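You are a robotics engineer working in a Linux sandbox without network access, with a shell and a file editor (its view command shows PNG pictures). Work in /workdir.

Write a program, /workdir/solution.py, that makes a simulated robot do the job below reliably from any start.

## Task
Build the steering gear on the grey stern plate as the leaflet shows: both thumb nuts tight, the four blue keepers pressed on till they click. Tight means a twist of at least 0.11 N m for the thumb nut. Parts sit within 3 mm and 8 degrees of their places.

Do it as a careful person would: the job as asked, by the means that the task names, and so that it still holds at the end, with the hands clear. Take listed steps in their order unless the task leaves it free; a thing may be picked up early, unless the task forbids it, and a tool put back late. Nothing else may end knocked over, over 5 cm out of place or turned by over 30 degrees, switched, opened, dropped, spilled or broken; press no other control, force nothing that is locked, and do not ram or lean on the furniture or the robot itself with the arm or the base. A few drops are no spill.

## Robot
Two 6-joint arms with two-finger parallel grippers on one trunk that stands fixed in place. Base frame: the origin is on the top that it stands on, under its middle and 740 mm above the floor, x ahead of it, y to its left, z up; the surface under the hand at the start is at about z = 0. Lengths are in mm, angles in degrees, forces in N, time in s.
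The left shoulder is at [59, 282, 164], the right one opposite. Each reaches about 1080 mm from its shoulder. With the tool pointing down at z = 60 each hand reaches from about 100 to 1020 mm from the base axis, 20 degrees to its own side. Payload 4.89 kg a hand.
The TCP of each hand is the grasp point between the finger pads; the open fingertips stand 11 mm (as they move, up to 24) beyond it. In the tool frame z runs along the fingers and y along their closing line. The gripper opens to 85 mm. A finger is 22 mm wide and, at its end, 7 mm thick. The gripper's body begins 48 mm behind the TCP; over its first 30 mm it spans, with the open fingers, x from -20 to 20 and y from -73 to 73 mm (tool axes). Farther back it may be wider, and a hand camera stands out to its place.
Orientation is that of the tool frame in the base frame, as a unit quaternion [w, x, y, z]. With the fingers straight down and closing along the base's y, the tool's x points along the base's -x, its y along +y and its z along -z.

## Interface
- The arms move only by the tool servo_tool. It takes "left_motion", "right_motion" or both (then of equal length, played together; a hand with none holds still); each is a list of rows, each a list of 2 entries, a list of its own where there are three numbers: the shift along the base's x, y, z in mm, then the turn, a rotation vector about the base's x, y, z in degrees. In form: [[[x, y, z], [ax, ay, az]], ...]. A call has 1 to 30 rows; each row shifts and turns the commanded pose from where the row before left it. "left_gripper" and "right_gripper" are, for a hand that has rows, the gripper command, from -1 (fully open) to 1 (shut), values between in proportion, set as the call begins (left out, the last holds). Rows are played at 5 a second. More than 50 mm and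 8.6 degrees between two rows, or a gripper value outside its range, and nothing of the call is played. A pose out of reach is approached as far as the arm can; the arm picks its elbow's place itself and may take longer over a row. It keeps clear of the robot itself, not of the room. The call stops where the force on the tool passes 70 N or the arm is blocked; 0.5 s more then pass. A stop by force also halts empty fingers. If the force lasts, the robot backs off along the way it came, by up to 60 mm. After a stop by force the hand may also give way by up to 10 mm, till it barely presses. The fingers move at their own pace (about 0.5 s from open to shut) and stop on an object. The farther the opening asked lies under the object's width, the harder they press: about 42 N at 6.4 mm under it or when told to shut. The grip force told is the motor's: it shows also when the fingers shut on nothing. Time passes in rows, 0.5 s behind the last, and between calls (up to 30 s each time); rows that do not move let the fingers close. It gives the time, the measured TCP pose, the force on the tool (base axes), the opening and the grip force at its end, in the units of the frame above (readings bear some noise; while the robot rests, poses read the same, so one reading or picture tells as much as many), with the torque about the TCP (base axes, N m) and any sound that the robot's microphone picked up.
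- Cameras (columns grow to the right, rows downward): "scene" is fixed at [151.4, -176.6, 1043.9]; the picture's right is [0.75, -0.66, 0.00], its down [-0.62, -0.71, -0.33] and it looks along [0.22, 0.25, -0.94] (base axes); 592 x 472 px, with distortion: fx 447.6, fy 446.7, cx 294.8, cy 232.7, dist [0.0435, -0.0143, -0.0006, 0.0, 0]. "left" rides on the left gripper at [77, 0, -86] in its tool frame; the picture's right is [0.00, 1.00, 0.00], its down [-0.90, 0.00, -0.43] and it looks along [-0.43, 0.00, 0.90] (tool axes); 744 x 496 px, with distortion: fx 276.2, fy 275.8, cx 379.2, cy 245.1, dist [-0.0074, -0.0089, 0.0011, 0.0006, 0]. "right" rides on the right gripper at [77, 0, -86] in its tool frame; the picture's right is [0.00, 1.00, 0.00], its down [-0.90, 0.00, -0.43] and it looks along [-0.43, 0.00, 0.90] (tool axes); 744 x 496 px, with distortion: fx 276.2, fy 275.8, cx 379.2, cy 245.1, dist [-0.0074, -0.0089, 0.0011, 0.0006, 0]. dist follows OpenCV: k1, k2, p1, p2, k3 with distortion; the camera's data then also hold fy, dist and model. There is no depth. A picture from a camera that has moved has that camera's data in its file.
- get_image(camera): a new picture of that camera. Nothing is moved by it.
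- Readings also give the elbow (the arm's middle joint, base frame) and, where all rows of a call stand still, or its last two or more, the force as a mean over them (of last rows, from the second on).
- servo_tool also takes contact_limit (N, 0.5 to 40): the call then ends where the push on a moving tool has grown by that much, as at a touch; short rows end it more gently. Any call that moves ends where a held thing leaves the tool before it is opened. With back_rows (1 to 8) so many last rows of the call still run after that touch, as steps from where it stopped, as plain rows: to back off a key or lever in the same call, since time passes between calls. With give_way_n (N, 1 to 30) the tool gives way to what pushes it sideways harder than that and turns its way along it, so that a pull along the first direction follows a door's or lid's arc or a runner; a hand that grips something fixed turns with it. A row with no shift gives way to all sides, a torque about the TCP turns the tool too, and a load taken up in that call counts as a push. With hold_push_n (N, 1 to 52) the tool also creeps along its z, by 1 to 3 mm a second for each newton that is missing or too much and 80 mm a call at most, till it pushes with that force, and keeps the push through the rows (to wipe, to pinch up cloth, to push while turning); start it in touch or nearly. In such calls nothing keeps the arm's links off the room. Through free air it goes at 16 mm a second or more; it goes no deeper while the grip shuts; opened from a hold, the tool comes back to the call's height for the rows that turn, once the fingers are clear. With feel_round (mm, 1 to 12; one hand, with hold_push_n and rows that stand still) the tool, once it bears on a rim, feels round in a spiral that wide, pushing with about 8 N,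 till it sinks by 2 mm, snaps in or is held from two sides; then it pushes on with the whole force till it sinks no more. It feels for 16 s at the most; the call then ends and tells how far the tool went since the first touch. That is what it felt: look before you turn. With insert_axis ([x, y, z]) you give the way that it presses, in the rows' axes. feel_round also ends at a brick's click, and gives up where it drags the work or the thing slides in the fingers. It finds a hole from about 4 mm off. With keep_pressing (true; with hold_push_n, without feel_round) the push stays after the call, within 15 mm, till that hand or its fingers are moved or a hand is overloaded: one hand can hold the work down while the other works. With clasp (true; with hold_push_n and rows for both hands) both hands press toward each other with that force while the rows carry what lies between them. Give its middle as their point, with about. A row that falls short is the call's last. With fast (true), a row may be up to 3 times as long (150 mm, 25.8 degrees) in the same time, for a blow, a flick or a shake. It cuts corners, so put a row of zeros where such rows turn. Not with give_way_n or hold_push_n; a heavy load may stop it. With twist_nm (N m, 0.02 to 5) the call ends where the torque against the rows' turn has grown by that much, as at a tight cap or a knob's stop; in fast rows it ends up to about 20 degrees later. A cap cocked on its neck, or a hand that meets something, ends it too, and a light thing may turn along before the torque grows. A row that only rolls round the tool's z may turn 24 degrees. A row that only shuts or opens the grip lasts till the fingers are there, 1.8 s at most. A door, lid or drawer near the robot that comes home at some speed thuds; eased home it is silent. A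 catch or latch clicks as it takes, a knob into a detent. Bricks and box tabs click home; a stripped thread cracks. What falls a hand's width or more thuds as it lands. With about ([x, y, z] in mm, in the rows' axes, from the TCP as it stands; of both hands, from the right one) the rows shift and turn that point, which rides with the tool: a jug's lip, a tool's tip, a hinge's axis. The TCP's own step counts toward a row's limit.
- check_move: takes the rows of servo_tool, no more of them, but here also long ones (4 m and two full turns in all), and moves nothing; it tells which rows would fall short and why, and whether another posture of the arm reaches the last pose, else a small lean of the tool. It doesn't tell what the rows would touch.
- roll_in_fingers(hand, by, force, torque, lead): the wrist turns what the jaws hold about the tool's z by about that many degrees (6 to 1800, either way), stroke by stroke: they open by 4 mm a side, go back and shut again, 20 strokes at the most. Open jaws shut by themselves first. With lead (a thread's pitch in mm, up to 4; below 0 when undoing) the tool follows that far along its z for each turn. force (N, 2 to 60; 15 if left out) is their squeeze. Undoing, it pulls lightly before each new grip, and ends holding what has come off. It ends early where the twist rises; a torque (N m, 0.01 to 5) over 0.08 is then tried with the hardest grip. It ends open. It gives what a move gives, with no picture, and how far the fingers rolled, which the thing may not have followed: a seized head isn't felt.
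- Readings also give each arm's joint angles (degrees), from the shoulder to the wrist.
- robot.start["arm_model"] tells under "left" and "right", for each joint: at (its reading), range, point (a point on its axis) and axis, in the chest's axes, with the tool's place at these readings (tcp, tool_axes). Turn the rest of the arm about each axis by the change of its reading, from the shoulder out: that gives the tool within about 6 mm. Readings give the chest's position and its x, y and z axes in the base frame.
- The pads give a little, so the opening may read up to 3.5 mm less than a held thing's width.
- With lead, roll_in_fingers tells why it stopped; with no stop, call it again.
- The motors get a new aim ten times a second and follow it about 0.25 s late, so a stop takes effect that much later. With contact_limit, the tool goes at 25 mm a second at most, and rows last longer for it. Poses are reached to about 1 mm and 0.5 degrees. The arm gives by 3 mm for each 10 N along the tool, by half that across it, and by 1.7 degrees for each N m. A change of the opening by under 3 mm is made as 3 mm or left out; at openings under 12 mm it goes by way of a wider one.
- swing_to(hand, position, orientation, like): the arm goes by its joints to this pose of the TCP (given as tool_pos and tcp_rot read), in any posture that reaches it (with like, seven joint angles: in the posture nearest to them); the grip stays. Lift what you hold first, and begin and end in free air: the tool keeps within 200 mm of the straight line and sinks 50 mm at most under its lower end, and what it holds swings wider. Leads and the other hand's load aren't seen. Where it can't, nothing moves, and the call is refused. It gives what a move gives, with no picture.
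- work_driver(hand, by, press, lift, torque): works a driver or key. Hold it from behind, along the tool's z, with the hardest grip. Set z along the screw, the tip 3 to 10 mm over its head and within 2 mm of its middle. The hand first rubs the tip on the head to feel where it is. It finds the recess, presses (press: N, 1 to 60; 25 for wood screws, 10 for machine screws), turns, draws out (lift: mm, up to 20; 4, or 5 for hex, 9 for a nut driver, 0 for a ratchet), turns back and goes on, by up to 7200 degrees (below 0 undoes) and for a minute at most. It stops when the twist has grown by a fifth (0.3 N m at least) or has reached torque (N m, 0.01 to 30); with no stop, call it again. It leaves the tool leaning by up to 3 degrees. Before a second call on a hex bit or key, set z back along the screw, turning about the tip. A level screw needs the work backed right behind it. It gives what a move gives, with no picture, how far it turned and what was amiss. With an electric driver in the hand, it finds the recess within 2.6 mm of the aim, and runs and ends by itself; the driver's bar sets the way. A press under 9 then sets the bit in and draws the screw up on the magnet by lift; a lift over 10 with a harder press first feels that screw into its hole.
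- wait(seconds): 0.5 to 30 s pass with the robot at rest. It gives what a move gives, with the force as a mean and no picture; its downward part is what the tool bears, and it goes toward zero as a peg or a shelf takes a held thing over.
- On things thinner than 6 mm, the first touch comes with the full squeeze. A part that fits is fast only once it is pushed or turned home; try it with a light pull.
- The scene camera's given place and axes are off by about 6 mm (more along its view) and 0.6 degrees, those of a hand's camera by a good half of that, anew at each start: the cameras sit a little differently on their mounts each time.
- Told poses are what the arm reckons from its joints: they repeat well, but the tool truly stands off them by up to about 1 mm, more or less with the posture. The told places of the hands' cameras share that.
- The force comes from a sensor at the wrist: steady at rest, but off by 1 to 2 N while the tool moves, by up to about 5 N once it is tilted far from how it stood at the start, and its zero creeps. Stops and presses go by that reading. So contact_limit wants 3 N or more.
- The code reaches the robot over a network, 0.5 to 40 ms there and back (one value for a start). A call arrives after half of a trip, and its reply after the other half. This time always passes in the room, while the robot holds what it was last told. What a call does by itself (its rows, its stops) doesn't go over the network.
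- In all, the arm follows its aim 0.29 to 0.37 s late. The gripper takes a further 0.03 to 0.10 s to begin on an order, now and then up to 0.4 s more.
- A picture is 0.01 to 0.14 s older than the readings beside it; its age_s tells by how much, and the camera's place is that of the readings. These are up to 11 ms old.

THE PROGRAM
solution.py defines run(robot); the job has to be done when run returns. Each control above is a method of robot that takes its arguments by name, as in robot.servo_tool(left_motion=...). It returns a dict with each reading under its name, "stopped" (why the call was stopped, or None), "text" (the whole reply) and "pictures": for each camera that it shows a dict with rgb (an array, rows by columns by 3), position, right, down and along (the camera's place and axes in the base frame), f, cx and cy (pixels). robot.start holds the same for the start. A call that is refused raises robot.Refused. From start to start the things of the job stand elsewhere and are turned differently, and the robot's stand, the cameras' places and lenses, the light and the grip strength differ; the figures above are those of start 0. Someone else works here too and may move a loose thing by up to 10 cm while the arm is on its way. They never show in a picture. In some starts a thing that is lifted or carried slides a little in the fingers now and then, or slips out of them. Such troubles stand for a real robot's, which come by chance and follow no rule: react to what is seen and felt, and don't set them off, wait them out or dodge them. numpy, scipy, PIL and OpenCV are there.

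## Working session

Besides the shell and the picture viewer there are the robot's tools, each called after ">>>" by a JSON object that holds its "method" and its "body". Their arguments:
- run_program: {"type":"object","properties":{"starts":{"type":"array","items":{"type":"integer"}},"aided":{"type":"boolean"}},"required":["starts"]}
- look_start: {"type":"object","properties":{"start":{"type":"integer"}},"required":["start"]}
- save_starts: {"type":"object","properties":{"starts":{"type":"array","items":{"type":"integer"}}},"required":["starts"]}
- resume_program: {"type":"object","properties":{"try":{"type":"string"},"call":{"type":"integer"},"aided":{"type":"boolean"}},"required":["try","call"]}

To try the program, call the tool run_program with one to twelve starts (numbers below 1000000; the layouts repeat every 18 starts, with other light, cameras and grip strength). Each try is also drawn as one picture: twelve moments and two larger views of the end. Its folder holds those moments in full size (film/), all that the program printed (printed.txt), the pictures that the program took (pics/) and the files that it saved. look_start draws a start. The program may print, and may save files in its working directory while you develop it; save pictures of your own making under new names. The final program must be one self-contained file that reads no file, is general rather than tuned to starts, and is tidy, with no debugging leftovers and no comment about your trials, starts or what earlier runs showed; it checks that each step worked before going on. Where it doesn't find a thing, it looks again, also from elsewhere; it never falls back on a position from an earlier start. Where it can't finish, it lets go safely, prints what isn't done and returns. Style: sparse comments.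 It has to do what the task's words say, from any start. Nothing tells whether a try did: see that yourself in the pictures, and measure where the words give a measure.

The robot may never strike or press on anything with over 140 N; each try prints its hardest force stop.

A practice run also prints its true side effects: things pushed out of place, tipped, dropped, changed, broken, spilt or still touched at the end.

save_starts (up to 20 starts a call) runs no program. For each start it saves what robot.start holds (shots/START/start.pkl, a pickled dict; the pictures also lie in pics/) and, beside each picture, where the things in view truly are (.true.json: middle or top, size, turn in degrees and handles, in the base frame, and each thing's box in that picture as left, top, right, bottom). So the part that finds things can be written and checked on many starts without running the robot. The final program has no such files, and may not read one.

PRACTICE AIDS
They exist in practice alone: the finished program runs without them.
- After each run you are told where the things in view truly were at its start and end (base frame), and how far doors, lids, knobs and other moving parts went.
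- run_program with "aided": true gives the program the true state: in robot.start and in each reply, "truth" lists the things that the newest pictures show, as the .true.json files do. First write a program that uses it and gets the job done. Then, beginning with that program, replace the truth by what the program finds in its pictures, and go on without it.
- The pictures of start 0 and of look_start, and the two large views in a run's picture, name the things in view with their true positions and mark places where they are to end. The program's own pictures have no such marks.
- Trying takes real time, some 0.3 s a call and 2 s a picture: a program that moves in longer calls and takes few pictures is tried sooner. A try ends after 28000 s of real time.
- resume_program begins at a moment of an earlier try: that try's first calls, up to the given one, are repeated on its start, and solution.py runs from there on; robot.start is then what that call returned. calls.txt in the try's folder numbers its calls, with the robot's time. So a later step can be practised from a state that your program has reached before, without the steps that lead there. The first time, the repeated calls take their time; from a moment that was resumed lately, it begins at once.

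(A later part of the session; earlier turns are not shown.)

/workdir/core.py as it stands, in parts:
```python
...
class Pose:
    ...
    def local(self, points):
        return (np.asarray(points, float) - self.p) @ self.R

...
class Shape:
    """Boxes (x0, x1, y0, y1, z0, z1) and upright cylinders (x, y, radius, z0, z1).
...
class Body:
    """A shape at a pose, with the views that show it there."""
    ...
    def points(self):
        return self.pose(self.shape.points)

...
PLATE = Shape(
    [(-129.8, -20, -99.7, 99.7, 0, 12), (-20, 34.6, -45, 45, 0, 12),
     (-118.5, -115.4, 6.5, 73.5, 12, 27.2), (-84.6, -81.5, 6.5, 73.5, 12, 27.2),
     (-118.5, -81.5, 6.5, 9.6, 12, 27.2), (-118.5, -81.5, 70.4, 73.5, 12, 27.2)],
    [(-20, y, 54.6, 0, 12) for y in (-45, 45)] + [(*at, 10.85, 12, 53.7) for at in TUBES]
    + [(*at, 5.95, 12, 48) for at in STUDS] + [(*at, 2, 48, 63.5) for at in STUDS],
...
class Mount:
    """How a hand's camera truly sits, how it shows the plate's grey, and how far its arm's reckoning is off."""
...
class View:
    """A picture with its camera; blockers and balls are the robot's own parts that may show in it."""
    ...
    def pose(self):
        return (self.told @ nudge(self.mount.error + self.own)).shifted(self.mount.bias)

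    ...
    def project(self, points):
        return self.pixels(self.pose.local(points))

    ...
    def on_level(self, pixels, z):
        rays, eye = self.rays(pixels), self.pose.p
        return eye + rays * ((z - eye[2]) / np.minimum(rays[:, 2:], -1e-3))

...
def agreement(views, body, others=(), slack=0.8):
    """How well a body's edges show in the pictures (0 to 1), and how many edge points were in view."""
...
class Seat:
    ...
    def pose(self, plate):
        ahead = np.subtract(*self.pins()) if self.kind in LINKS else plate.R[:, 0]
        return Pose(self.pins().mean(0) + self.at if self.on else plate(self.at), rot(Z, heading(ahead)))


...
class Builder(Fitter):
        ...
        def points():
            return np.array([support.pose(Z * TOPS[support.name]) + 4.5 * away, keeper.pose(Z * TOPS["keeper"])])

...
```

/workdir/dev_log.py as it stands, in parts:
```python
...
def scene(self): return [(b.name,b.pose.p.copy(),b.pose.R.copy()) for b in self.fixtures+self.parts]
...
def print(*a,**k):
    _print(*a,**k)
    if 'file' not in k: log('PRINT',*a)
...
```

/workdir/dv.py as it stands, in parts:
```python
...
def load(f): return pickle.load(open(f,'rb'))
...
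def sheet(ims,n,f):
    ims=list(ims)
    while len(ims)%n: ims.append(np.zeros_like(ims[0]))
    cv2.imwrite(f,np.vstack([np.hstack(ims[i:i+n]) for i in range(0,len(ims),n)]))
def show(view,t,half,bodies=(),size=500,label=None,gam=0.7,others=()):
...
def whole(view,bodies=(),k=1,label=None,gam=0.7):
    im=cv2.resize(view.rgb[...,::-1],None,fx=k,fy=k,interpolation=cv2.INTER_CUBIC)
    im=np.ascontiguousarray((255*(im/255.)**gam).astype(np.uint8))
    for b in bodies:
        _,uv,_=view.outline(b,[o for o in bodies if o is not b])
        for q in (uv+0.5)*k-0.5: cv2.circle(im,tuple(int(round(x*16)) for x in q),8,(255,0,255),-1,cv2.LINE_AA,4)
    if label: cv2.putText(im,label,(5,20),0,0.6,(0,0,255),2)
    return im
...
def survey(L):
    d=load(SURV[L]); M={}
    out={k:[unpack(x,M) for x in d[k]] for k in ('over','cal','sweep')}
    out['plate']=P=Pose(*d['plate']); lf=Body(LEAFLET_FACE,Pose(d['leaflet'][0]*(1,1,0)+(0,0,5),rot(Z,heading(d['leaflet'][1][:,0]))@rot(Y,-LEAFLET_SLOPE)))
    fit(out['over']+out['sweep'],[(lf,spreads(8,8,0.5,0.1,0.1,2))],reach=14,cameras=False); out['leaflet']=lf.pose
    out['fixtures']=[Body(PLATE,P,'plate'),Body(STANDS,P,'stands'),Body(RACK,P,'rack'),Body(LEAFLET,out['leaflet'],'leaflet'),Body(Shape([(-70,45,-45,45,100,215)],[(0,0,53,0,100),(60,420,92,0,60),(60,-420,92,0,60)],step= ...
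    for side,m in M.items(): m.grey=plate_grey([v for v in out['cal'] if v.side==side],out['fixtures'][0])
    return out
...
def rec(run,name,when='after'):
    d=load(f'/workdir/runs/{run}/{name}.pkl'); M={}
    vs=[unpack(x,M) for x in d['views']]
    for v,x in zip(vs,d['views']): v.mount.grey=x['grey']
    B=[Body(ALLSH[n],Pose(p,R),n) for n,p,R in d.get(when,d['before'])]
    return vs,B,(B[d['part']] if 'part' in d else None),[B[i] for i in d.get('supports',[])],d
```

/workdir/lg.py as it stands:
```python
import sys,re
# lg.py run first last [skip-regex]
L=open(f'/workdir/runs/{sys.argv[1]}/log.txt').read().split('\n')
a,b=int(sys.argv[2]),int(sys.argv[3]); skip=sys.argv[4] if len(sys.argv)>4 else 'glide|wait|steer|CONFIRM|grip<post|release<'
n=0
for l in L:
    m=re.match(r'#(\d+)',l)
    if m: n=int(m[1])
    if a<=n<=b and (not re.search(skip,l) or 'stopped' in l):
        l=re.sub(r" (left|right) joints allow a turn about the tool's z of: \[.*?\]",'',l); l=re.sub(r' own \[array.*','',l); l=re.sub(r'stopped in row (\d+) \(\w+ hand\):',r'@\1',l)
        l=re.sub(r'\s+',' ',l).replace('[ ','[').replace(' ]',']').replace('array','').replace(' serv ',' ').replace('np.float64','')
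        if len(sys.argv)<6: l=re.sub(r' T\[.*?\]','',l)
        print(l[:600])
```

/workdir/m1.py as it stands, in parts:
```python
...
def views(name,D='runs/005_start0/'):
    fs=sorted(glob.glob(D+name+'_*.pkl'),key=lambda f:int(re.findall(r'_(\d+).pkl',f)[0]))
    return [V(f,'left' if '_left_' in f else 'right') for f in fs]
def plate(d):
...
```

View /workdir/v/a.png

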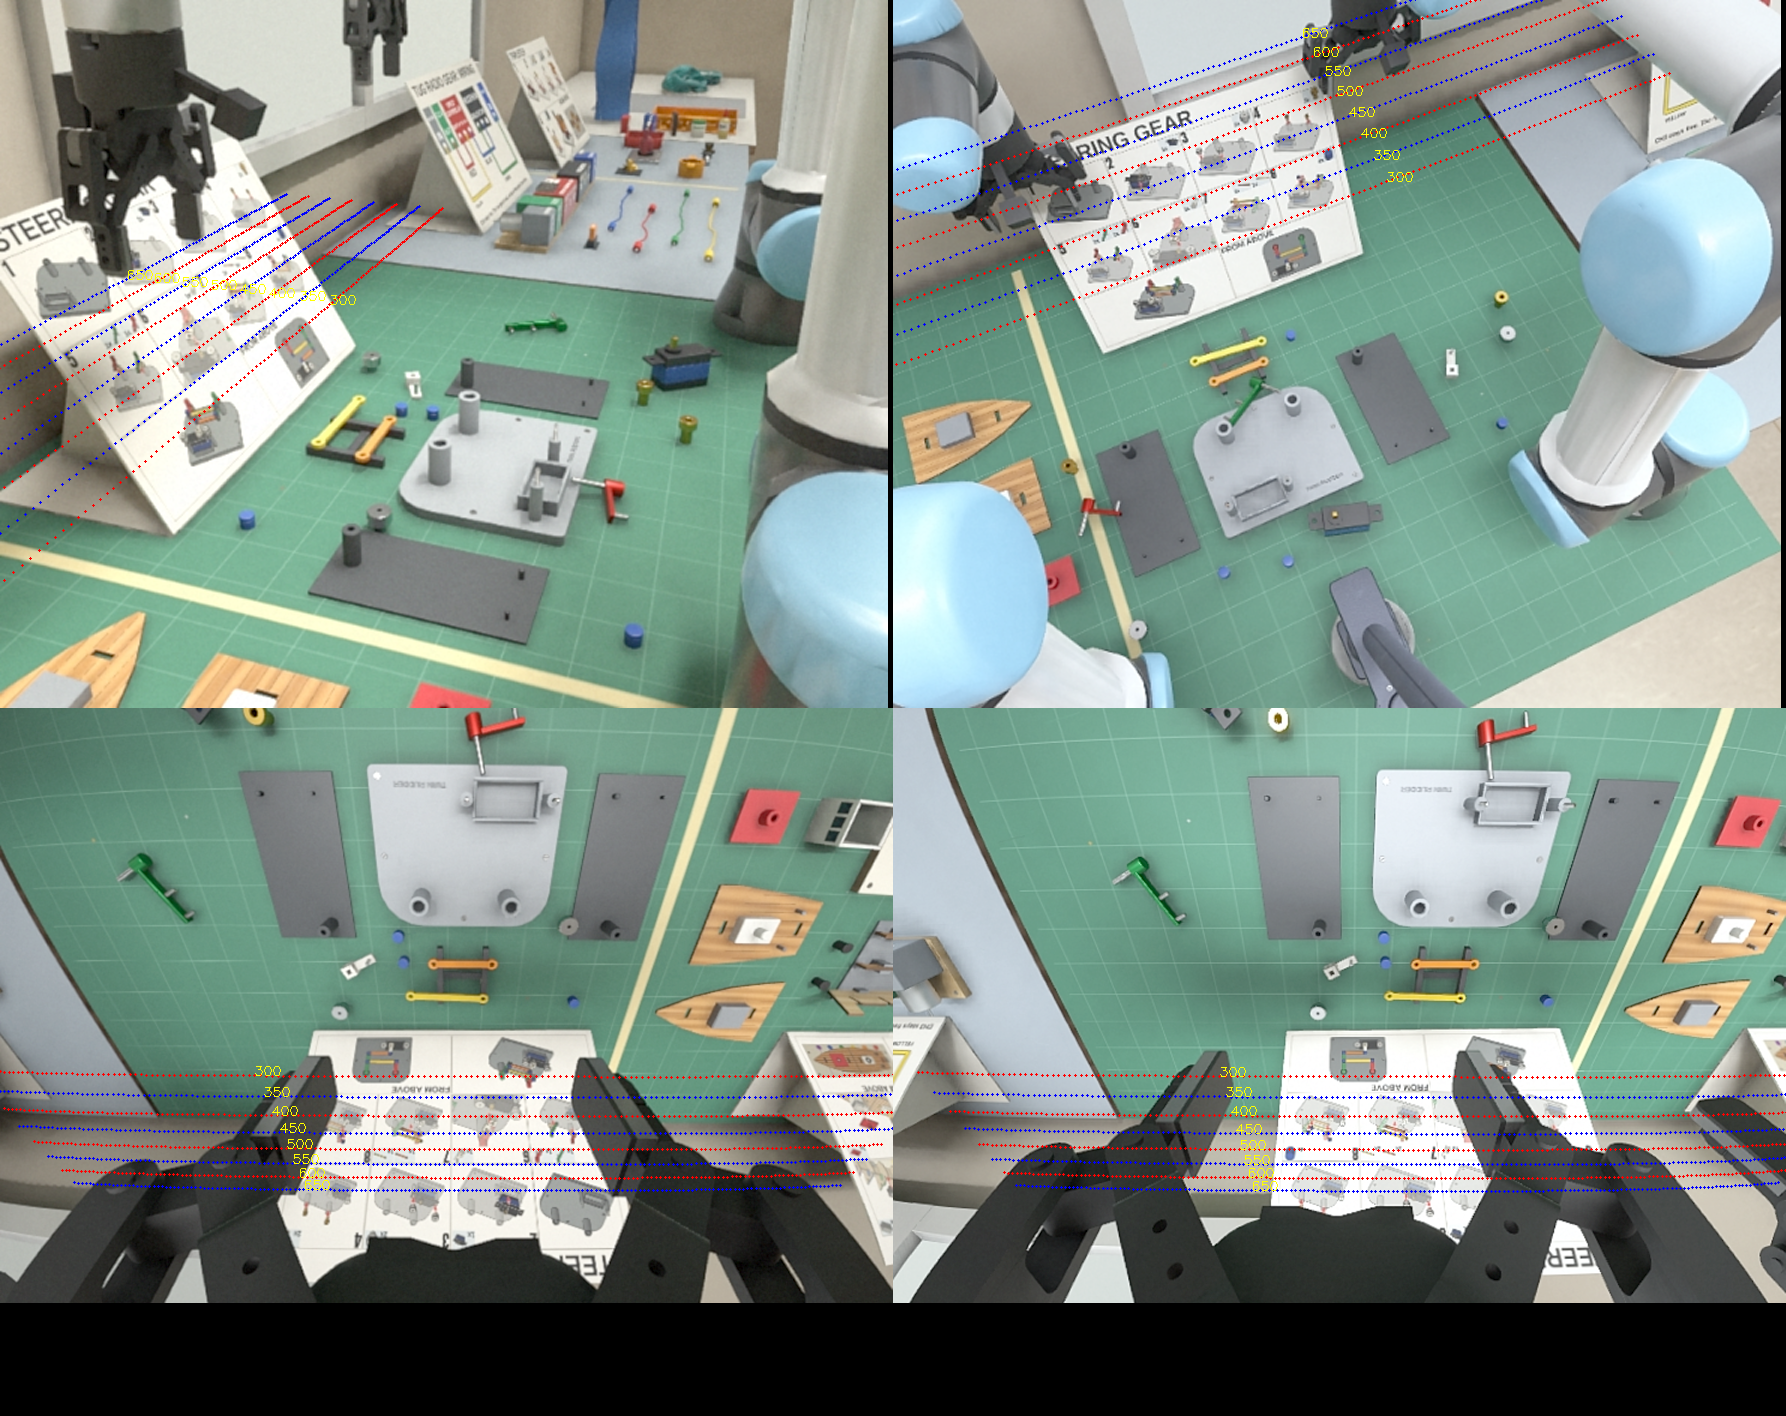

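```bash
cd /workdir && cat > t21.py <<'E'
from dv import *
from PIL import Image
def pic(f):
    p=json.load(open(f+'.json')); p['rgb']=np.array(Image.open(f+'.png').convert('RGB')); return View(p,Mount())
ims=[]
for L in range(18):
    f=sorted(glob.glob(f'shots/{L}/pics/*scene.png'))[0][:-4]; v=pic(f); print(L,v.pose.p.round(),end='; ')
    im=cv2.resize(v.rgb[...,::-1],(296,236),interpolation=cv2.INTER_AREA); cv2.putText(im,str(L),(5,20),0,0.7,(0,0,255),2); ims.append(im)
sheet(ims,6,'v/a.png')
E
python3 t21.py 2>&1 | tail -3
```

```text
0 [ 151. -177. 1044.]; 1 [155. 792. 473.]; 2 [  87.  -85. 1145.]; 3 [ -85.  -62. 1076.]; 4 [  26.   70. 1143.]; 5 [ 115. -265. 1092.]; 6 [ 147.   73. 1066.]; 7 [ 130.   19. 1088.]; 8 [ -35.   62. 1005.]; 9 [ -84.   57. 1072.]; 10 [ 116.  193. 1042.]; 11 [ -18. -721.  656.]; 12 [ 131.  168. 1028.]; 13 [ 125.  281. 1003.]; 14 [ -74.   46. 1401.]; 15 [  88.  102. 1071.]; 16 [  62.  168. 1048.]; 17 [-128. -117. 1424.]; 
```

View /workdir/v/a.png

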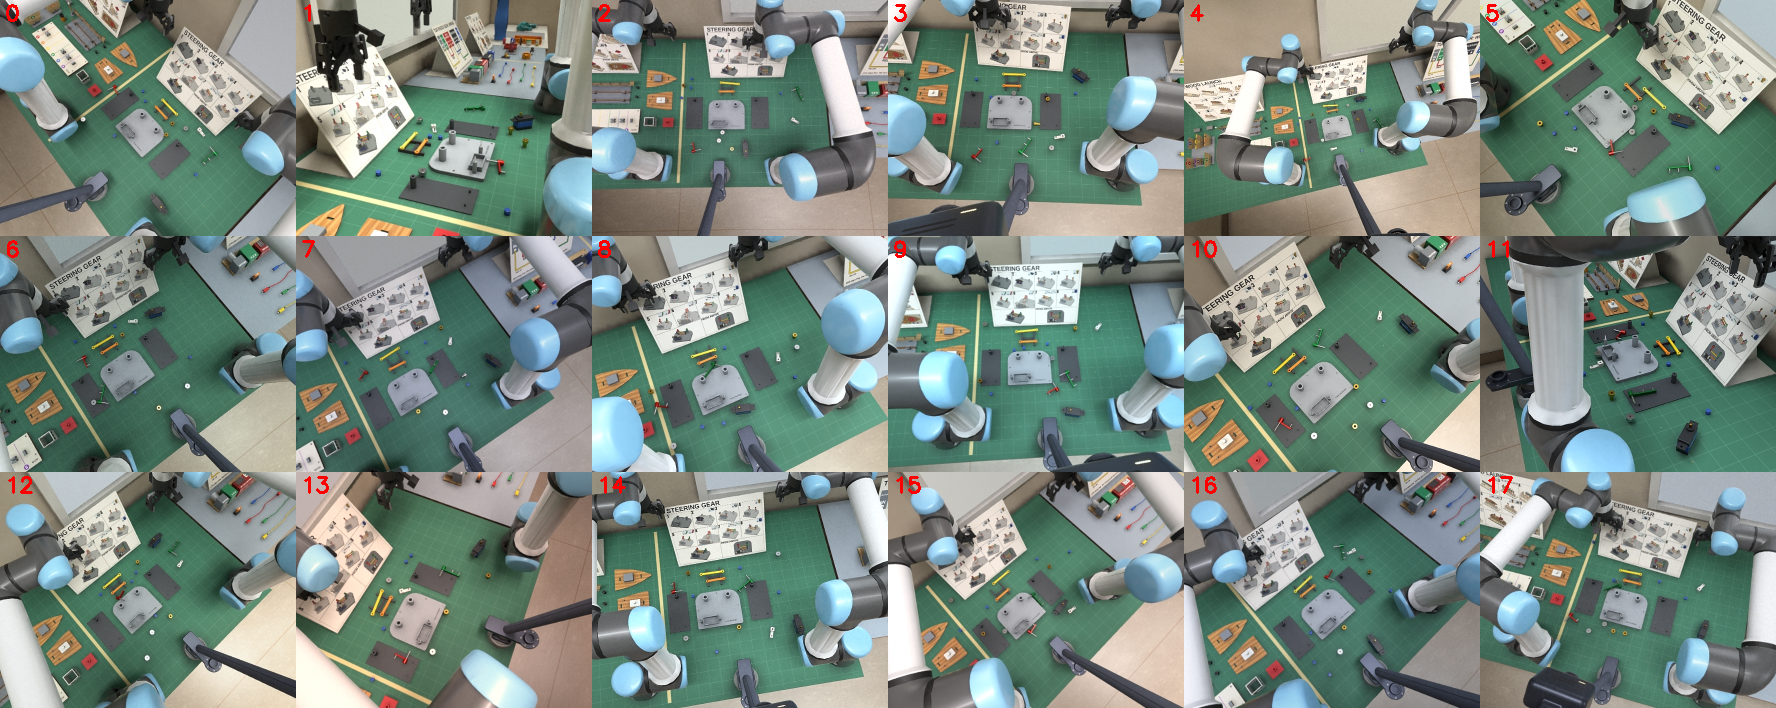

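```bash
cd /workdir && cat > t22.py <<'E'
from dv import *
from PIL import Image
import sys
def pic(f):
    p=json.load(open(f+'.json')); p['rgb']=np.array(Image.open(f+'.png').convert('RGB')); return View(p,Mount())
ims=[]
for L,P in ((1,(370,70)),(4,(320,-30)),(0,(370,70)),(7,(370,70))):
    f=sorted(glob.glob(f'shots/{L}/pics/*scene.png'))[0][:-4]; v=pic(f); k=1.5
    im=whole(v,k=k)
    for (x,z),c in zip(eval(sys.argv[1]),((0,0,255),(255,0,0),(0,160,0),(255,0,255),(0,200,200))):
        pts=np.array([(P[0]+x,P[1]+y,z) for y in range(-1100,600,25)]); ok=v.pose.local(pts)[:,2]>50
        for q in v.project(pts[ok])*k: cv2.circle(im,tuple(int(a) for a in q),1,c,-1)
    ims.append(im[:430])
sheet(ims,2,'v/a.png')
E
python3 t22.py "[(410,0),(430,0),(400,160),(400,200),(450,200)]" 2>&1 | tail -3
```

```text
(no output)
```

View /workdir/v/a.png

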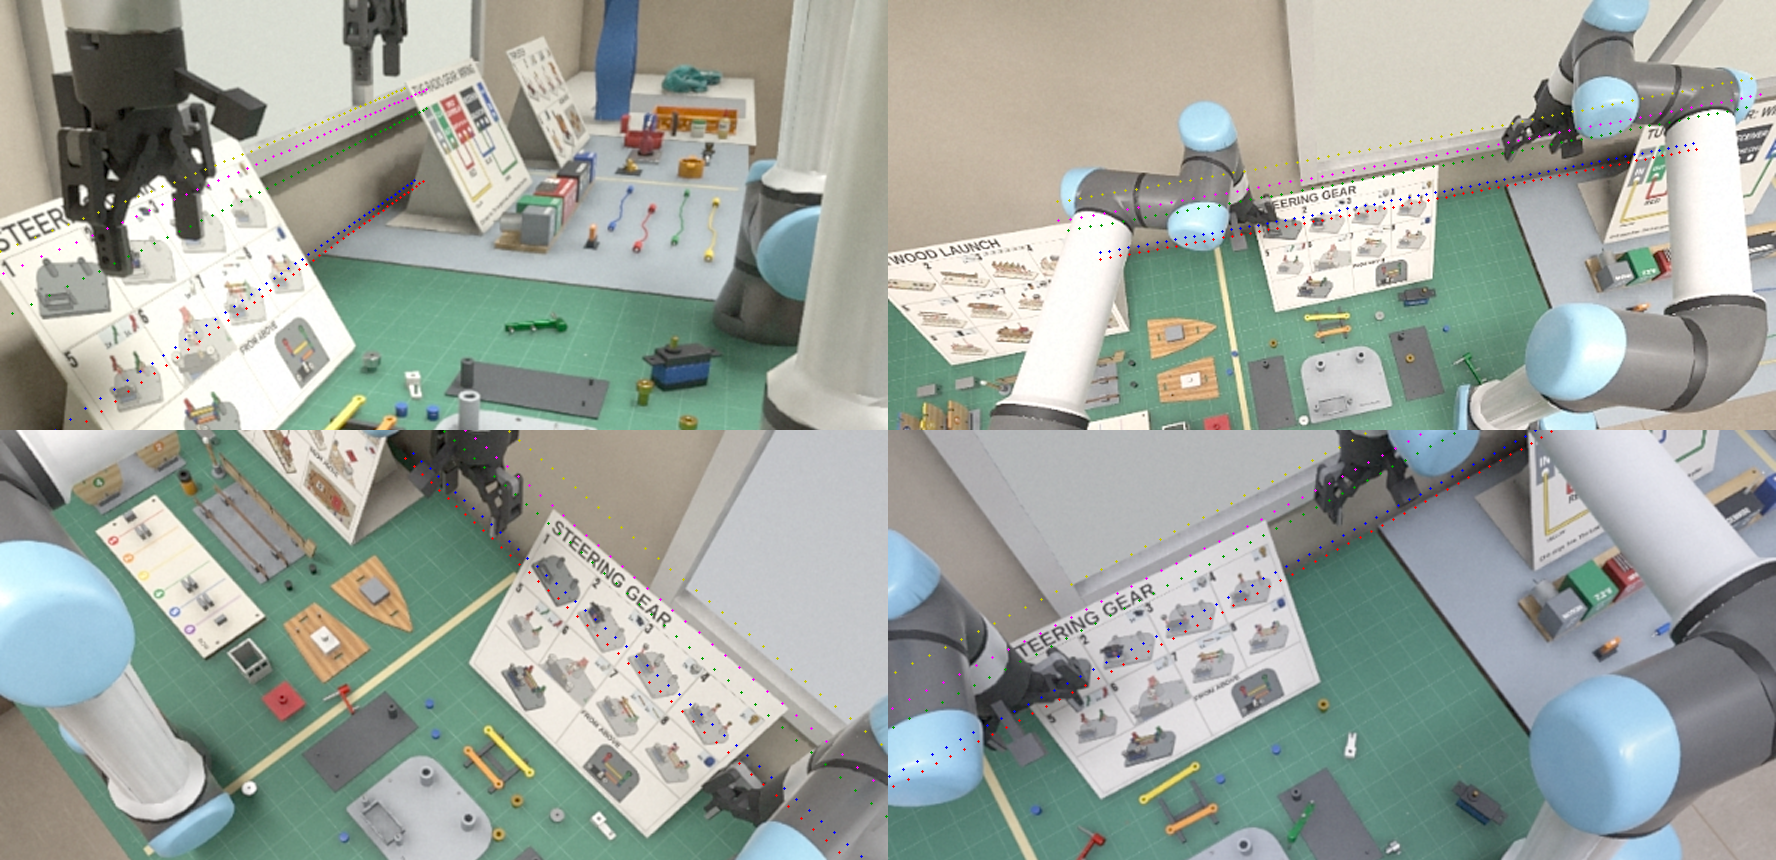

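```bash
cd /workdir && cat src/b_shape.py; cat > t23.py <<'E'
from dv import *
from PIL import Image
def pic(f):
    p=json.load(open(f+'.json')); p['rgb']=np.array(Image.open(f+'.png').convert('RGB')); return View(p,Mount())
v=pic('runs/021_start1/pics/007_left'); print(v.on_level([(0,139),(133,337)],0)-(370,70,0))
v=pic(sorted(glob.glob(f'shots/7/pics/*scene.png'))[0][:-4]); print(v.on_level(np.array([(1380-888,527-430),(1527-888,725-430),(1535-888,568-430),(1518-888,600-430),(1550-888,645-430)])/1.5,0)-(370,70,0))
E
python3 t23.py
```

```text
# ---------------------------------------------------------------- shapes

def spaced(length, step):
    count = max(2, int(length / step + 0.37))
    return (np.arange(count) + 0.5) / count


class Shape:
    """Boxes (x0, x1, y0, y1, z0, z1) and upright cylinders (x, y, radius, z0, z1).

    Rings (x, y, radius, z, side) are the rims of holes, and lines (start, end, side) further edges,
    seen from above (side 1) or from below (-1).
    """

    def __init__(self, boxes=(), cylinders=(), rings=(), lines=(), step=1.5):
        self.boxes = np.array(boxes, float).reshape(-1, 6)
        self.cylinders = np.array(cylinders, float).reshape(-1, 5)
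        self.bores = np.array(list({ring[:3] for ring in rings}), float).reshape(-1, 3)
        self.step = step
        lines = list(lines)
        for box in self.boxes:
            for ends in itertools.combinations(itertools.product(*box.reshape(3, 2)), 2):
                if np.count_nonzero(np.subtract(*ends)) == 1:
                    lines.append((*ends, 0))
        rings = list(rings) + [(x, y, r, z, 0) for x, y, r, *ends in self.cylinders for z in ends]
        points, tangents, sides = [], [], []
        for a, b, side in lines:
            d = np.subtract(b, a)
            t = spaced(np.linalg.norm(d), step)
            points.append(a + t[:, None] * d)
            tangents.append(np.tile(unit(d), (len(t), 1)))
            sides.append(np.full(len(t), side))
        for x, y, r, z, side in rings:
            t = 2 * np.pi * spaced(max(2 * np.pi * r, 12 * min(step, 4)), step)
            points.append(np.c_[x + r * np.cos(t), y + r * np.sin(t), np.full(len(t), z)])
            tangents.append(np.c_[-np.sin(t), np.cos(t), 0 * t])
            sides.append(np.full(len(t), side))
        points, tangents, sides = np.vstack(points), np.vstack(tangents), np.concatenate(sides)
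        keep = (sides != 0) | self.creased(points, tangents)
        self.points, self.tangents, self.sides = points[keep], tangents[keep], sides[keep]
        self.low, self.high = self.points.min(0), self.points.max(0)
        self.middle = (self.low + self.high) / 2
        self.radius = np.linalg.norm(self.points - self.middle, axis=1).max()

    def balls(self):
        """A few balls (x, y, z, radius) that cover the shape."""
        cells = np.floor((self.points - self.low) / 17).astype(int)
        groups = [self.points[(cells == cell).all(1)] for cell in np.unique(cells, axis=0)]
        return np.array([(*(g.min(0) + g.max(0)) / 2, np.linalg.norm(np.ptp(g, axis=0)) / 2 + 2) for g in groups])

    def creased(self, points, tangents):
        """Which points lie on a true edge rather than on a flat face or inside."""
        first = np.where(np.abs(tangents[:, 2:]) > 0.5, X, Z)
        second = np.cross(tangents, first)
        inside = sum(self.distance(points + 0.2 * (np.cos(a) * first + np.sin(a) * second)) < 0
                     for a in np.radians(np.arange(22.5, 360, 45)))
        return (inside != 4) & (inside < 8)

    def edges(self, eye):
        """Edge points and tangents, with the cylinders' outlines as seen from eye, and which face it."""
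        points, tangents = [self.points], [self.tangents]
        for x, y, r, z0, z1 in self.cylinders:
            d = eye[:2] - (x, y)
            spread = np.arccos(min(1.0, r / max(np.hypot(*d), 1e-6)))
            z = z0 + (z1 - z0) * spaced(z1 - z0, self.step)
            for a in np.arctan2(d[1], d[0]) + np.array([-spread, spread]):
                points.append(np.c_[np.full(len(z), x + r * np.cos(a)), np.full(len(z), y + r * np.sin(a)), z])
                tangents.append(np.tile(Z, (len(z), 1)))
        points = np.vstack(points)
        facing = np.ones(len(points), bool)
        facing[:len(self.sides)] = self.sides * (eye[2] - self.points[:, 2]) >= 0
        return points, np.vstack(tangents), facing

    def spans(self, eye, rays, grow=0.0):
        """For each ray from eye and each solid: where along it the ray enters and leaves."""
        rays = np.where(np.abs(rays) < 1e-9, 1e-9, rays)
        near, far = [], []
        if len(self.boxes):
            a = (self.boxes[:, 0::2] - grow - eye) / rays[:, None]
            b = (self.boxes[:, 1::2] + grow - eye) / rays[:, None]
            near.append(np.minimum(a, b).max(2))
            far.append(np.maximum(a, b).min(2))
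        if len(self.cylinders):
            c = self.cylinders
            offset = eye[:2] - c[:, :2]
            square = (rays[:, :2] ** 2).sum(1)[:, None]
            mid = -(rays[:, :2] @ offset.T) / square
            rest = mid ** 2 - ((offset ** 2).sum(1) - (c[:, 2] + grow) ** 2) / square
            half = np.where(rest > 0, np.sqrt(np.abs(rest)), -1.0)
            a, b = (c[:, 3] - grow - eye[2]) / rays[:, 2:], (c[:, 4] + grow - eye[2]) / rays[:, 2:]
            near.append(np.maximum(mid - half, np.minimum(a, b)))
            far.append(np.minimum(mid + half, np.maximum(a, b)))
        return np.hstack(near), np.hstack(far)

    def hides(self, eye, points, grow=-0.05, slack=0.0):
        rays = points - eye
        near, far = self.spans(eye, rays, grow)
        end = 1 - slack / np.linalg.norm(rays, axis=1, keepdims=True)
        return ((near < far) & (near < end) & (far > 0)).any(1)

    def distance(self, points):
        """Signed distance from points to the shape."""
        best = np.full(len(points), np.inf)
        if len(self.boxes):
            d = np.maximum(self.boxes[:, 0::2] - points[:, None], points[:, None] - self.boxes[:, 1::2])
            best = (np.linalg.norm(np.maximum(d, 0), axis=2) + np.minimum(d.max(2), 0)).min(1)
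        if len(self.cylinders):
            c = self.cylinders
            a = np.linalg.norm(points[:, None, :2] - c[:, :2], axis=2) - c[:, 2]
            b = np.maximum(c[:, 3] - points[:, 2:], points[:, 2:] - c[:, 4])
            d = np.hypot(np.maximum(a, 0), np.maximum(b, 0)) + np.minimum(np.maximum(a, b), 0)
            best = np.minimum(best, d.min(1))
        for x, y, radius in self.bores:
            best = np.maximum(best, radius - np.hypot(points[:, 0] - x, points[:, 1] - y))
        return best


class Body:
    """A shape at a pose, with the views that show it there."""

    def __init__(self, shape, pose, name=""):
        self.shape, self.pose, self.name, self.views = shape, pose, name, []

    @property
    def middle(self):
        return self.pose(self.shape.middle)

    @property
    def points(self):
        return self.pose(self.shape.points)

    def distance(self, points, limit=np.inf):
        """Signed distances of points; those farther off than limit only get a lower bound."""
        local = self.pose.local(points)
        result = np.maximum(self.shape.low - local, local - self.shape.high).max(1)
        near = result < limit
        if near.any():
            result[near] = self.shape.distance(local[near])
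        return result

    def clearance(self, other, limit=15.0):
        apart = np.linalg.norm(self.middle - other.middle) - self.shape.radius - other.shape.radius
        if apart > limit:
            return limit
        return min(limit, self.distance(other.points, limit).min(), other.distance(self.points, limit).min())

[[ -35.63 -580.68    0.  ]
 [ 395.15 -562.64    0.  ]]
[[ 409.26 -569.32    0.  ]
 [ -62.77 -564.34    0.  ]
 [ 180.67 -763.47    0.  ]
 [ 143.29 -697.17    0.  ]
 [  39.   -691.01    0.  ]]
```

```bash
cd /workdir && grep -n "fingers met" runs/021_start3/log.txt | head -3; n=$(grep -B3 -m1 "fingers met" runs/021_start3/log.txt | grep -oE "^#[0-9]+" | head -1 | tr -d '#'); python3 lg.py 021_start3 $((n-16)) $((n+90)) 'wait|glide<travel' | cut -c1-200
```

```text
749:PRINT Trouble while trying to fit the keeper: the fingers met something on the way to the keeper
789:PRINT Trouble while trying to fit the keeper: the fingers met something on the way to the keeper
832:PRINT Trouble while trying to fit the keeper: the fingers met something on the way to the keeper
MEASURE m73 keeper 0.93 at [-72.98 -48.25 68.53] moved [0.45 0.03 0.27] [0.18 -6.01 0.07] tilt 6.2 sup [(([-1.95, -50.12, 64.66]), (-1.5))]
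STEP fit the keeper call 894 t 1219.4 cpu 108
PICK keeper at [25.76 95.81 -0.18] left lean 1/0 score 0.84 tip [0. 0. 3.6] to [-69.57 25.61 73.26] cpu 108
#895 1222s l grip<take p[-6.01 -14.81 124.74] F[1. -3. -1.4] g23.2/0.0 stops so far: 1
#900 1229s l glide<take p[25.27 93.63 118.05] F[-0.3 -0.3 0.6] g23.2/0.0 stops so far: 1
CONFIRM *keep 0.78/89 d0.3
#903 1232s l glide<take p[25.57 95.12 58.84] F[0.5 -0.7 0.7] g23.2/0.1 stops so far: 1
CONFIRM *keep 0.79/89 d0.5
#906 1234s l glide<take p[25.64 94.91 53.84] F[-0.1 -0.4 0.9] g23.2/0.0 stops so far: 1
#907 1235s l feel<take p[26.25 94.71 35.64] F[0.1 -0.2 1.3] g23.2/0.1 @6 TOUCH stops so far: 1
#908 1236s l take<pick p[26.25 95.61 35.84] F[-0.3 -1.1 0.7] g23.2/0.0 stops so far: 1
#909 1238s l take<pick p[25.71 95.12 66.64] F[-0.2 -0.3 -0.4] g23.2/0.0 stops so far: 1
PRINT Trouble while trying to fit the keeper: the fingers met something on the way to the keeper
#911 1240s l withdraw<recover p[25.86 94.23 96.74] F[-0.4 -0.4 0.1] g23.2/0.2 stops so far: 1
#912 1244s l withdraw<recover p[25.57 94.45 159.74] F[0. -0.5 -0.4] g23.2/0.0 stops so far: 1
#914 1245s r withdraw<recover p[-123.2 -163.71 420.42] F[-0.5 0.8 -0.8] g22.8/0.0 stops so far: 1
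REVIEW r76 4 ser 0.85 [-100.1 40.5 11.8] nut 0.83 [-100.5 -1. 51.9] nut 0.80 [-100.4 81.5 51.6] bus 0.79 [0.7 50.6 35.4] bus 0.84 [0.9 -47.9 36.4] red 0.87 [-0.2 50.1 63.4] y-0.1 t0.5 gre 0.87 [-2.1 -
STEP fit the keeper call 931 t 1269.1 cpu 112
FIND 4 {'keeper': 1} [('keep', 0.81, ([25., 96., 6.]), 1)]
PICK keeper at [25.37 95.98 -0.31] right lean 1/0 score 0.82 tip [0. 0. 3.6] to [-69.07 26.44 72.56] cpu 115
#948 1292s r grip<take p[-123.2 -163.71 420.42] F[-0.1 0.9 -0.7] g22.8/0.2 stops so far: 1
#953 1298s r glide<take p[24.63 95.57 117.3] F[0.1 -0.3 -0.3] g22.8/0.0 stops so far: 1
CONFIRM *keep 0.77/89 d0.4
#956 1301s r glide<take p[24.24 95.65 59.3] F[0. -0.2 -0.5] g22.8/0.0 stops so far: 1
CONFIRM *keep 0.74/89 d0.2
#959 1302s r glide<take p[25.12 95.55 54.09] F[0.1 0.2 -0.7] g22.8/0.2 stops so far: 1
#960 1304s r feel<take p[25.12 95.45 35.09] F[0.4 0.5 0.3] g22.8/0.2 @6 TOUCH stops so far: 1
#961 1305s r take<pick p[25.12 95.45 35.09] F[0.3 0.3 0.] g22.8/0.1 stops so far: 1
#962 1307s r take<pick p[25.19 95.26 67.29] F[0.1 0. -1.2] g22.8/0.0 stops so far: 1
PRINT Trouble while trying to fit the keeper: the fingers met something on the way to the keeper
#964 1309s l withdraw<recover p[110.61 217.39 339.58] F[0.1 -1.2 -0.1] g23.2/0.1 stops so far: 1
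#966 1311s r withdraw<recover p[24.93 95.06 96.99] F[0.4 0. -0.9] g22.8/0.1 stops so far: 1
#967 1315s r withdraw<recover p[24.94 94.88 159.1] F[0.4 0.7 -0.9] g22.8/0.0 stops so far: 1
REVIEW r80 4 ser 0.84 [-100.1 40.5 11.7] nut 0.84 [-100.4 -0.9 51.8] nut 0.80 [-100.4 81.5 51.5] bus 0.80 [1.8 48.4 35.9] bus 0.80 [0.9 -47.8 36.2] red 0.88 [-0.1 50.1 63.5] y-0.2 t0.7 gre 0.86 [-2.1 
STEP fit the keeper call 989 t 1348.9 cpu 119
```

```bash
cd /workdir && ls runs/021_start3/ | grep -E "^c(7|8)" | tr '\n' ' '; cat > t24.py <<'E'
from dv import *
ims=[]
for n in ('c74','c75','c78','c79'):
    vs,B,part,sup,_=rec('021_start3',n); plate=[b for b in B if b.name=='plate'][0]
    ims+=[show(vs[0],plate.pose((15,85,8)),50,[plate,part],size=440,label=n)]
for n in ('c74','c75','c78','c79'):
    vs,B,part,sup,_=rec('021_start3',n); plate=[b for b in B if b.name=='plate'][0]
    ims+=[show(vs[0],plate.pose((15,85,8)),50,[],size=440,label=n)]
sheet(ims,4,'v/a.png')
E
python3 t24.py 2>&1 | tail -3; grep -E "TOUCH" runs/021_start3/log.txt | grep "feel<take" | cut -c1-120
```

```text
c70.pkl c74.pkl c75.pkl c78.pkl c79.pkl c82.pkl c83.pkl c86.pkl c87.pkl #545 774s r serv feel<take p[  -7.16 -319.71   22.09] F[ 1.7 -0.4 -0.2] T[ 0.01  0.17 -0.07] g24.4/0.0 stopped in row 4 
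#907 1235s l serv feel<take p[26.25 94.71 35.64] F[ 0.1 -0.2  1.3] T[ 0.05 -0.03  0.  ] g23.2/0.1 stopped in row 6 (left
#960 1304s r serv feel<take p[25.12 95.45 35.09] F[0.4 0.5 0.3] T[-0.02 -0.01 -0.03] g22.8/0.2 stopped in row 6 (right h
#1017 1386s l serv feel<take p[25.05 94.81 35.84] F[-0.4 -0.3  2.1] T[ 0.07 -0.04  0.01] g23.2/0.0 stopped in row 6 (lef
#1070 1452s r serv feel<take p[ 26.3  101.05  35.58] F[0.7 0.  0.6] T[ 0.07  0.05 -0.03] g22.8/0.0 stopped in row 6 (rig
#1126 1528s l serv feel<take p[ 26.92 101.31  35.33] F[ 0.5 -0.3  1.6] T[0.07 0.03 0.03] g23.2/0.1 stopped in row 6 (lef
#1178 1600s l serv feel<take p[ 26.93 100.81  35.63] F[ 0.  -0.7  1.7] T[ 0.12  0.   -0.01] g23.2/0.3 stopped in row 6 (
```

View /workdir/v/a.png

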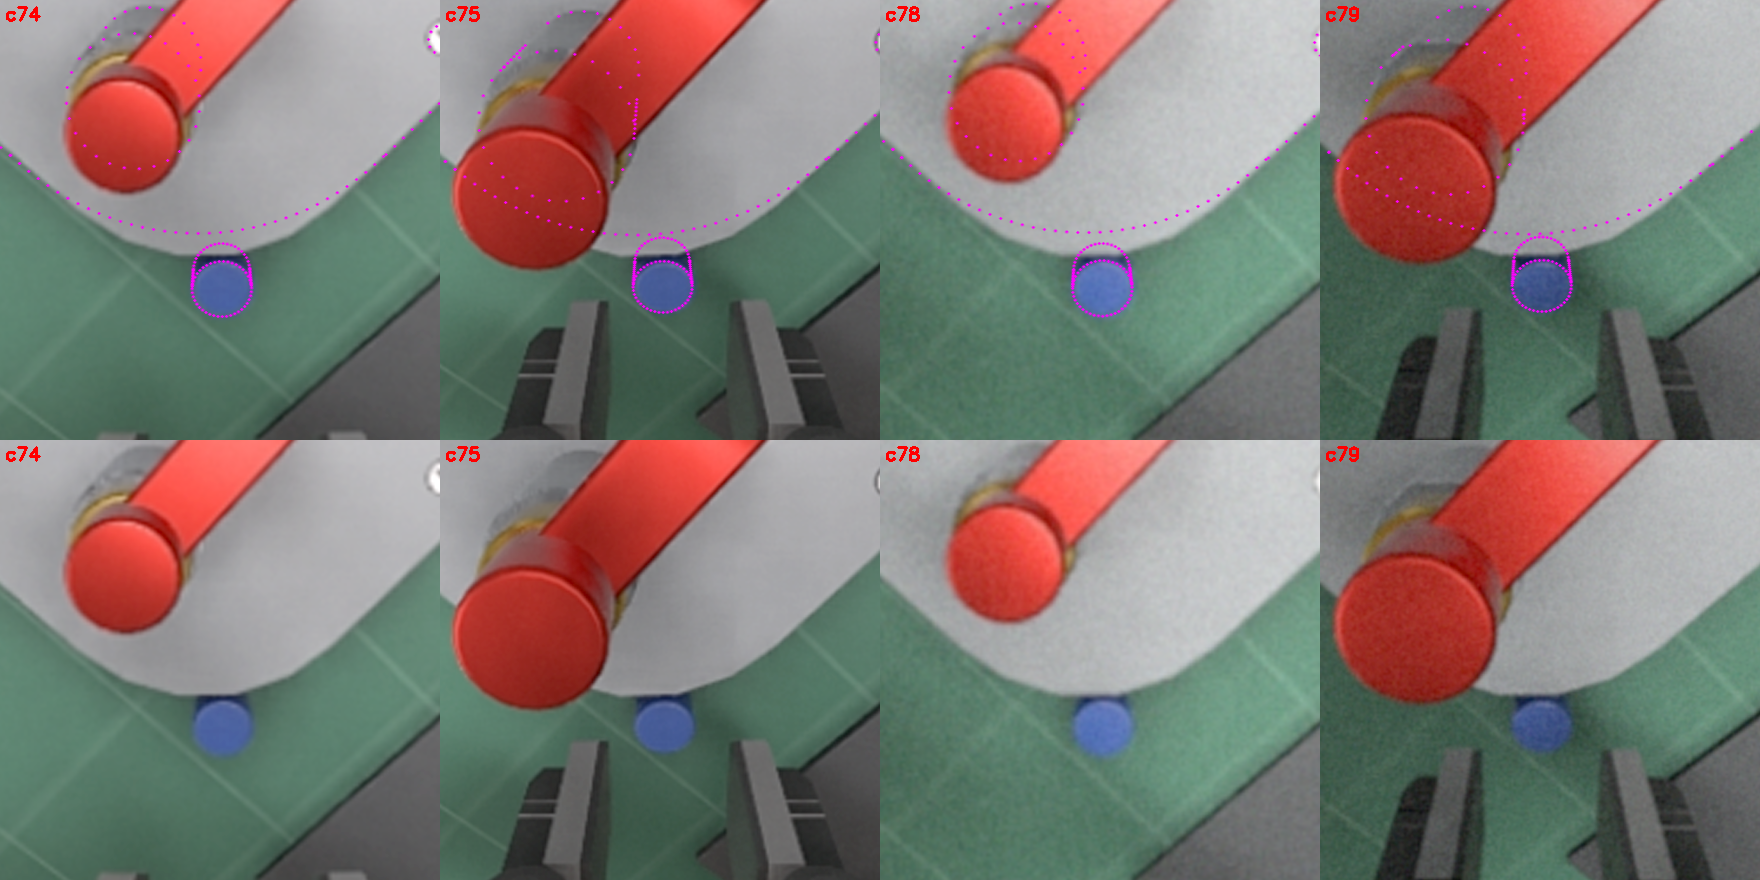

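```bash
cd /workdir && cat > t25.py <<'E'
from dv import *
S=survey(0); views=S['cal']; P=S['plate']
for r in (34,36,38,39,40,41,42,44):
    sh=Shape([(-129.8,34.6-r,-99.7,99.7,0,12),(34.6-r,34.6,-99.7+r,99.7-r,0,12)],[(34.6-r,y,r,0,12) for y in (-99.7+r,99.7-r)],step=2.5)
    keep=(sh.points[:,0]>-5)&(np.abs(sh.points[:,1])>60)&(sh.points[:,2]>11); sh.points,sh.tangents,sh.sides=sh.points[keep],sh.tangents[keep],sh.sides[keep]
    print(r,agreement(views,Body(sh,P)))
ims=[show(v,P(c),40,[Body(PLATE,P)],size=400) for v in views[:1] for c in ((-120,-90,12),(-120,90,12),(15,-85,12),(15,85,12))]
ims+=[show(v,P(c),130,S['fixtures'][1:3],size=400) for v in (views[0],views[5]) for c in ((-30,-180,4),(-30,180,4))]
sheet(ims,4,'v/a.png')
E
export OMP_NUM_THREADS=1; python3 t25.py 2>&1 | tail -9 | cut -c1-200; grep -n "passed its limit" runs/021_start4/log.txt | sed -E "s/ (left|right) joints allow.*//; s/ +/ /g" | cut -c1-200; grep -E "STEP|PRINT" runs/021_start4/log.txt | head -12
```

```text
34 (np.float64(0.304460697154873), 514)
36 (np.float64(0.3232202955050499), 496)
38 (np.float64(0.3673204881483776), 496)
39 (np.float64(0.406664448163011), 460)
40 (np.float64(0.5103559046893139), 460)
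41 (np.float64(0.5769980270906377), 442)
42 (np.float64(0.5712345696926436), 442)
44 (np.float64(0.4432318799327569), 442)
61:#142 172s l serv glide<travel p[332.58 19.52 307.42] F[ 0.7 -0.2 0.1] T[0.01 0.12 0. ] g85.1/0.0 stopped in row 18 (left hand): the force on the tool passed its limit at 74 N (the reading
62:#144 174s l serv glide<travel p[335.27 35.12 314.83] F[-0.5 -0.1 -0.5] T[-0.01 -0.03 0. ] g84.4/2.3 stopped in row 3 (left hand): the force on the tool passed its limit at 72 N (the readings
63:#146 175s l serv glide<travel p[367.86 103.98 336.89] F[-3.2 -1.4 -0.3] T[ 0.15 -0.25 0.02] g82.1/0.1 stopped in row 4 (left hand): the force on the tool passed its limit at 90 N (the readings
64:#148 176s l serv glide<travel p[369.9 134.38 341.52] F[ 0. -1.1 -0.2] T[0.13 0. 0. ] g74.4/0.0 stopped in row 4 (left hand): the force on the tool passed its limit at 70 N (the readings
65:#150 177s l serv glide<travel p[372.06 158.78 349.45] F[-3.7 0.3 -0.7] T[ 0. -0.09 -0.07] g73.6/0.1 stopped in row 3 (left hand): the force on the tool passed its limit at 73 N (the readings
66:#152 179s l serv glide<travel p[373.4 186.67 353.18] F[-4.2 1.6 0.5] T[-0.15 -0.18 -0.08] g69.2/0.0 stopped in row 3 (left hand): the force on the tool passed its limit at 70 N (the readings
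67:#154 180s l serv glide<travel p[374.63 213.27 356.51] F[-4.7 1.7 -1.7] T[-0.07 -0.12 -0.04] g65.5/0.1 stopped in row 3 (left hand): the force on the tool passed its limit at 70 N (the readings
68:#156 181s l serv glide<travel p[377.68 246.47 366.95] F[-0.7 0.4 0.1] T[-0.04 -0.05 -0.01] g62.2/2.3 stopped in row 4 (left hand): the force on the tool passed its limit at 70 N (the readings
69:#158 183s l serv glide<travel p[380.64 285.25 383.09] F[-3.4 2.4 -0.7] T[-0.13 -0.1 0.06] g57.7/0.1 stopped in row 4 (left hand): the force on the tool passed its limit at 70 N (the readings
STEP fit the servo call 190 t 231.8 cpu 54
STEP fit the nut call 233 t 293.7 cpu 58
STEP tighten the nut call 276 t 346.1 cpu 61
STEP fit the nut call 342 t 480.4 cpu 61
STEP tighten the nut call 382 t 521.7 cpu 64
STEP fit the bush call 418 t 617.4 cpu 65
STEP fit the bush call 462 t 677.8 cpu 68
STEP fit the red tiller call 506 t 731.3 cpu 70
STEP fit the green tiller call 551 t 798.9 cpu 78
STEP fit the horn call 594 t 860.7 cpu 84
STEP fit the tie bar call 638 t 913.0 cpu 86
STEP fit the drag link call 686 t 974.8 cpu 88
```

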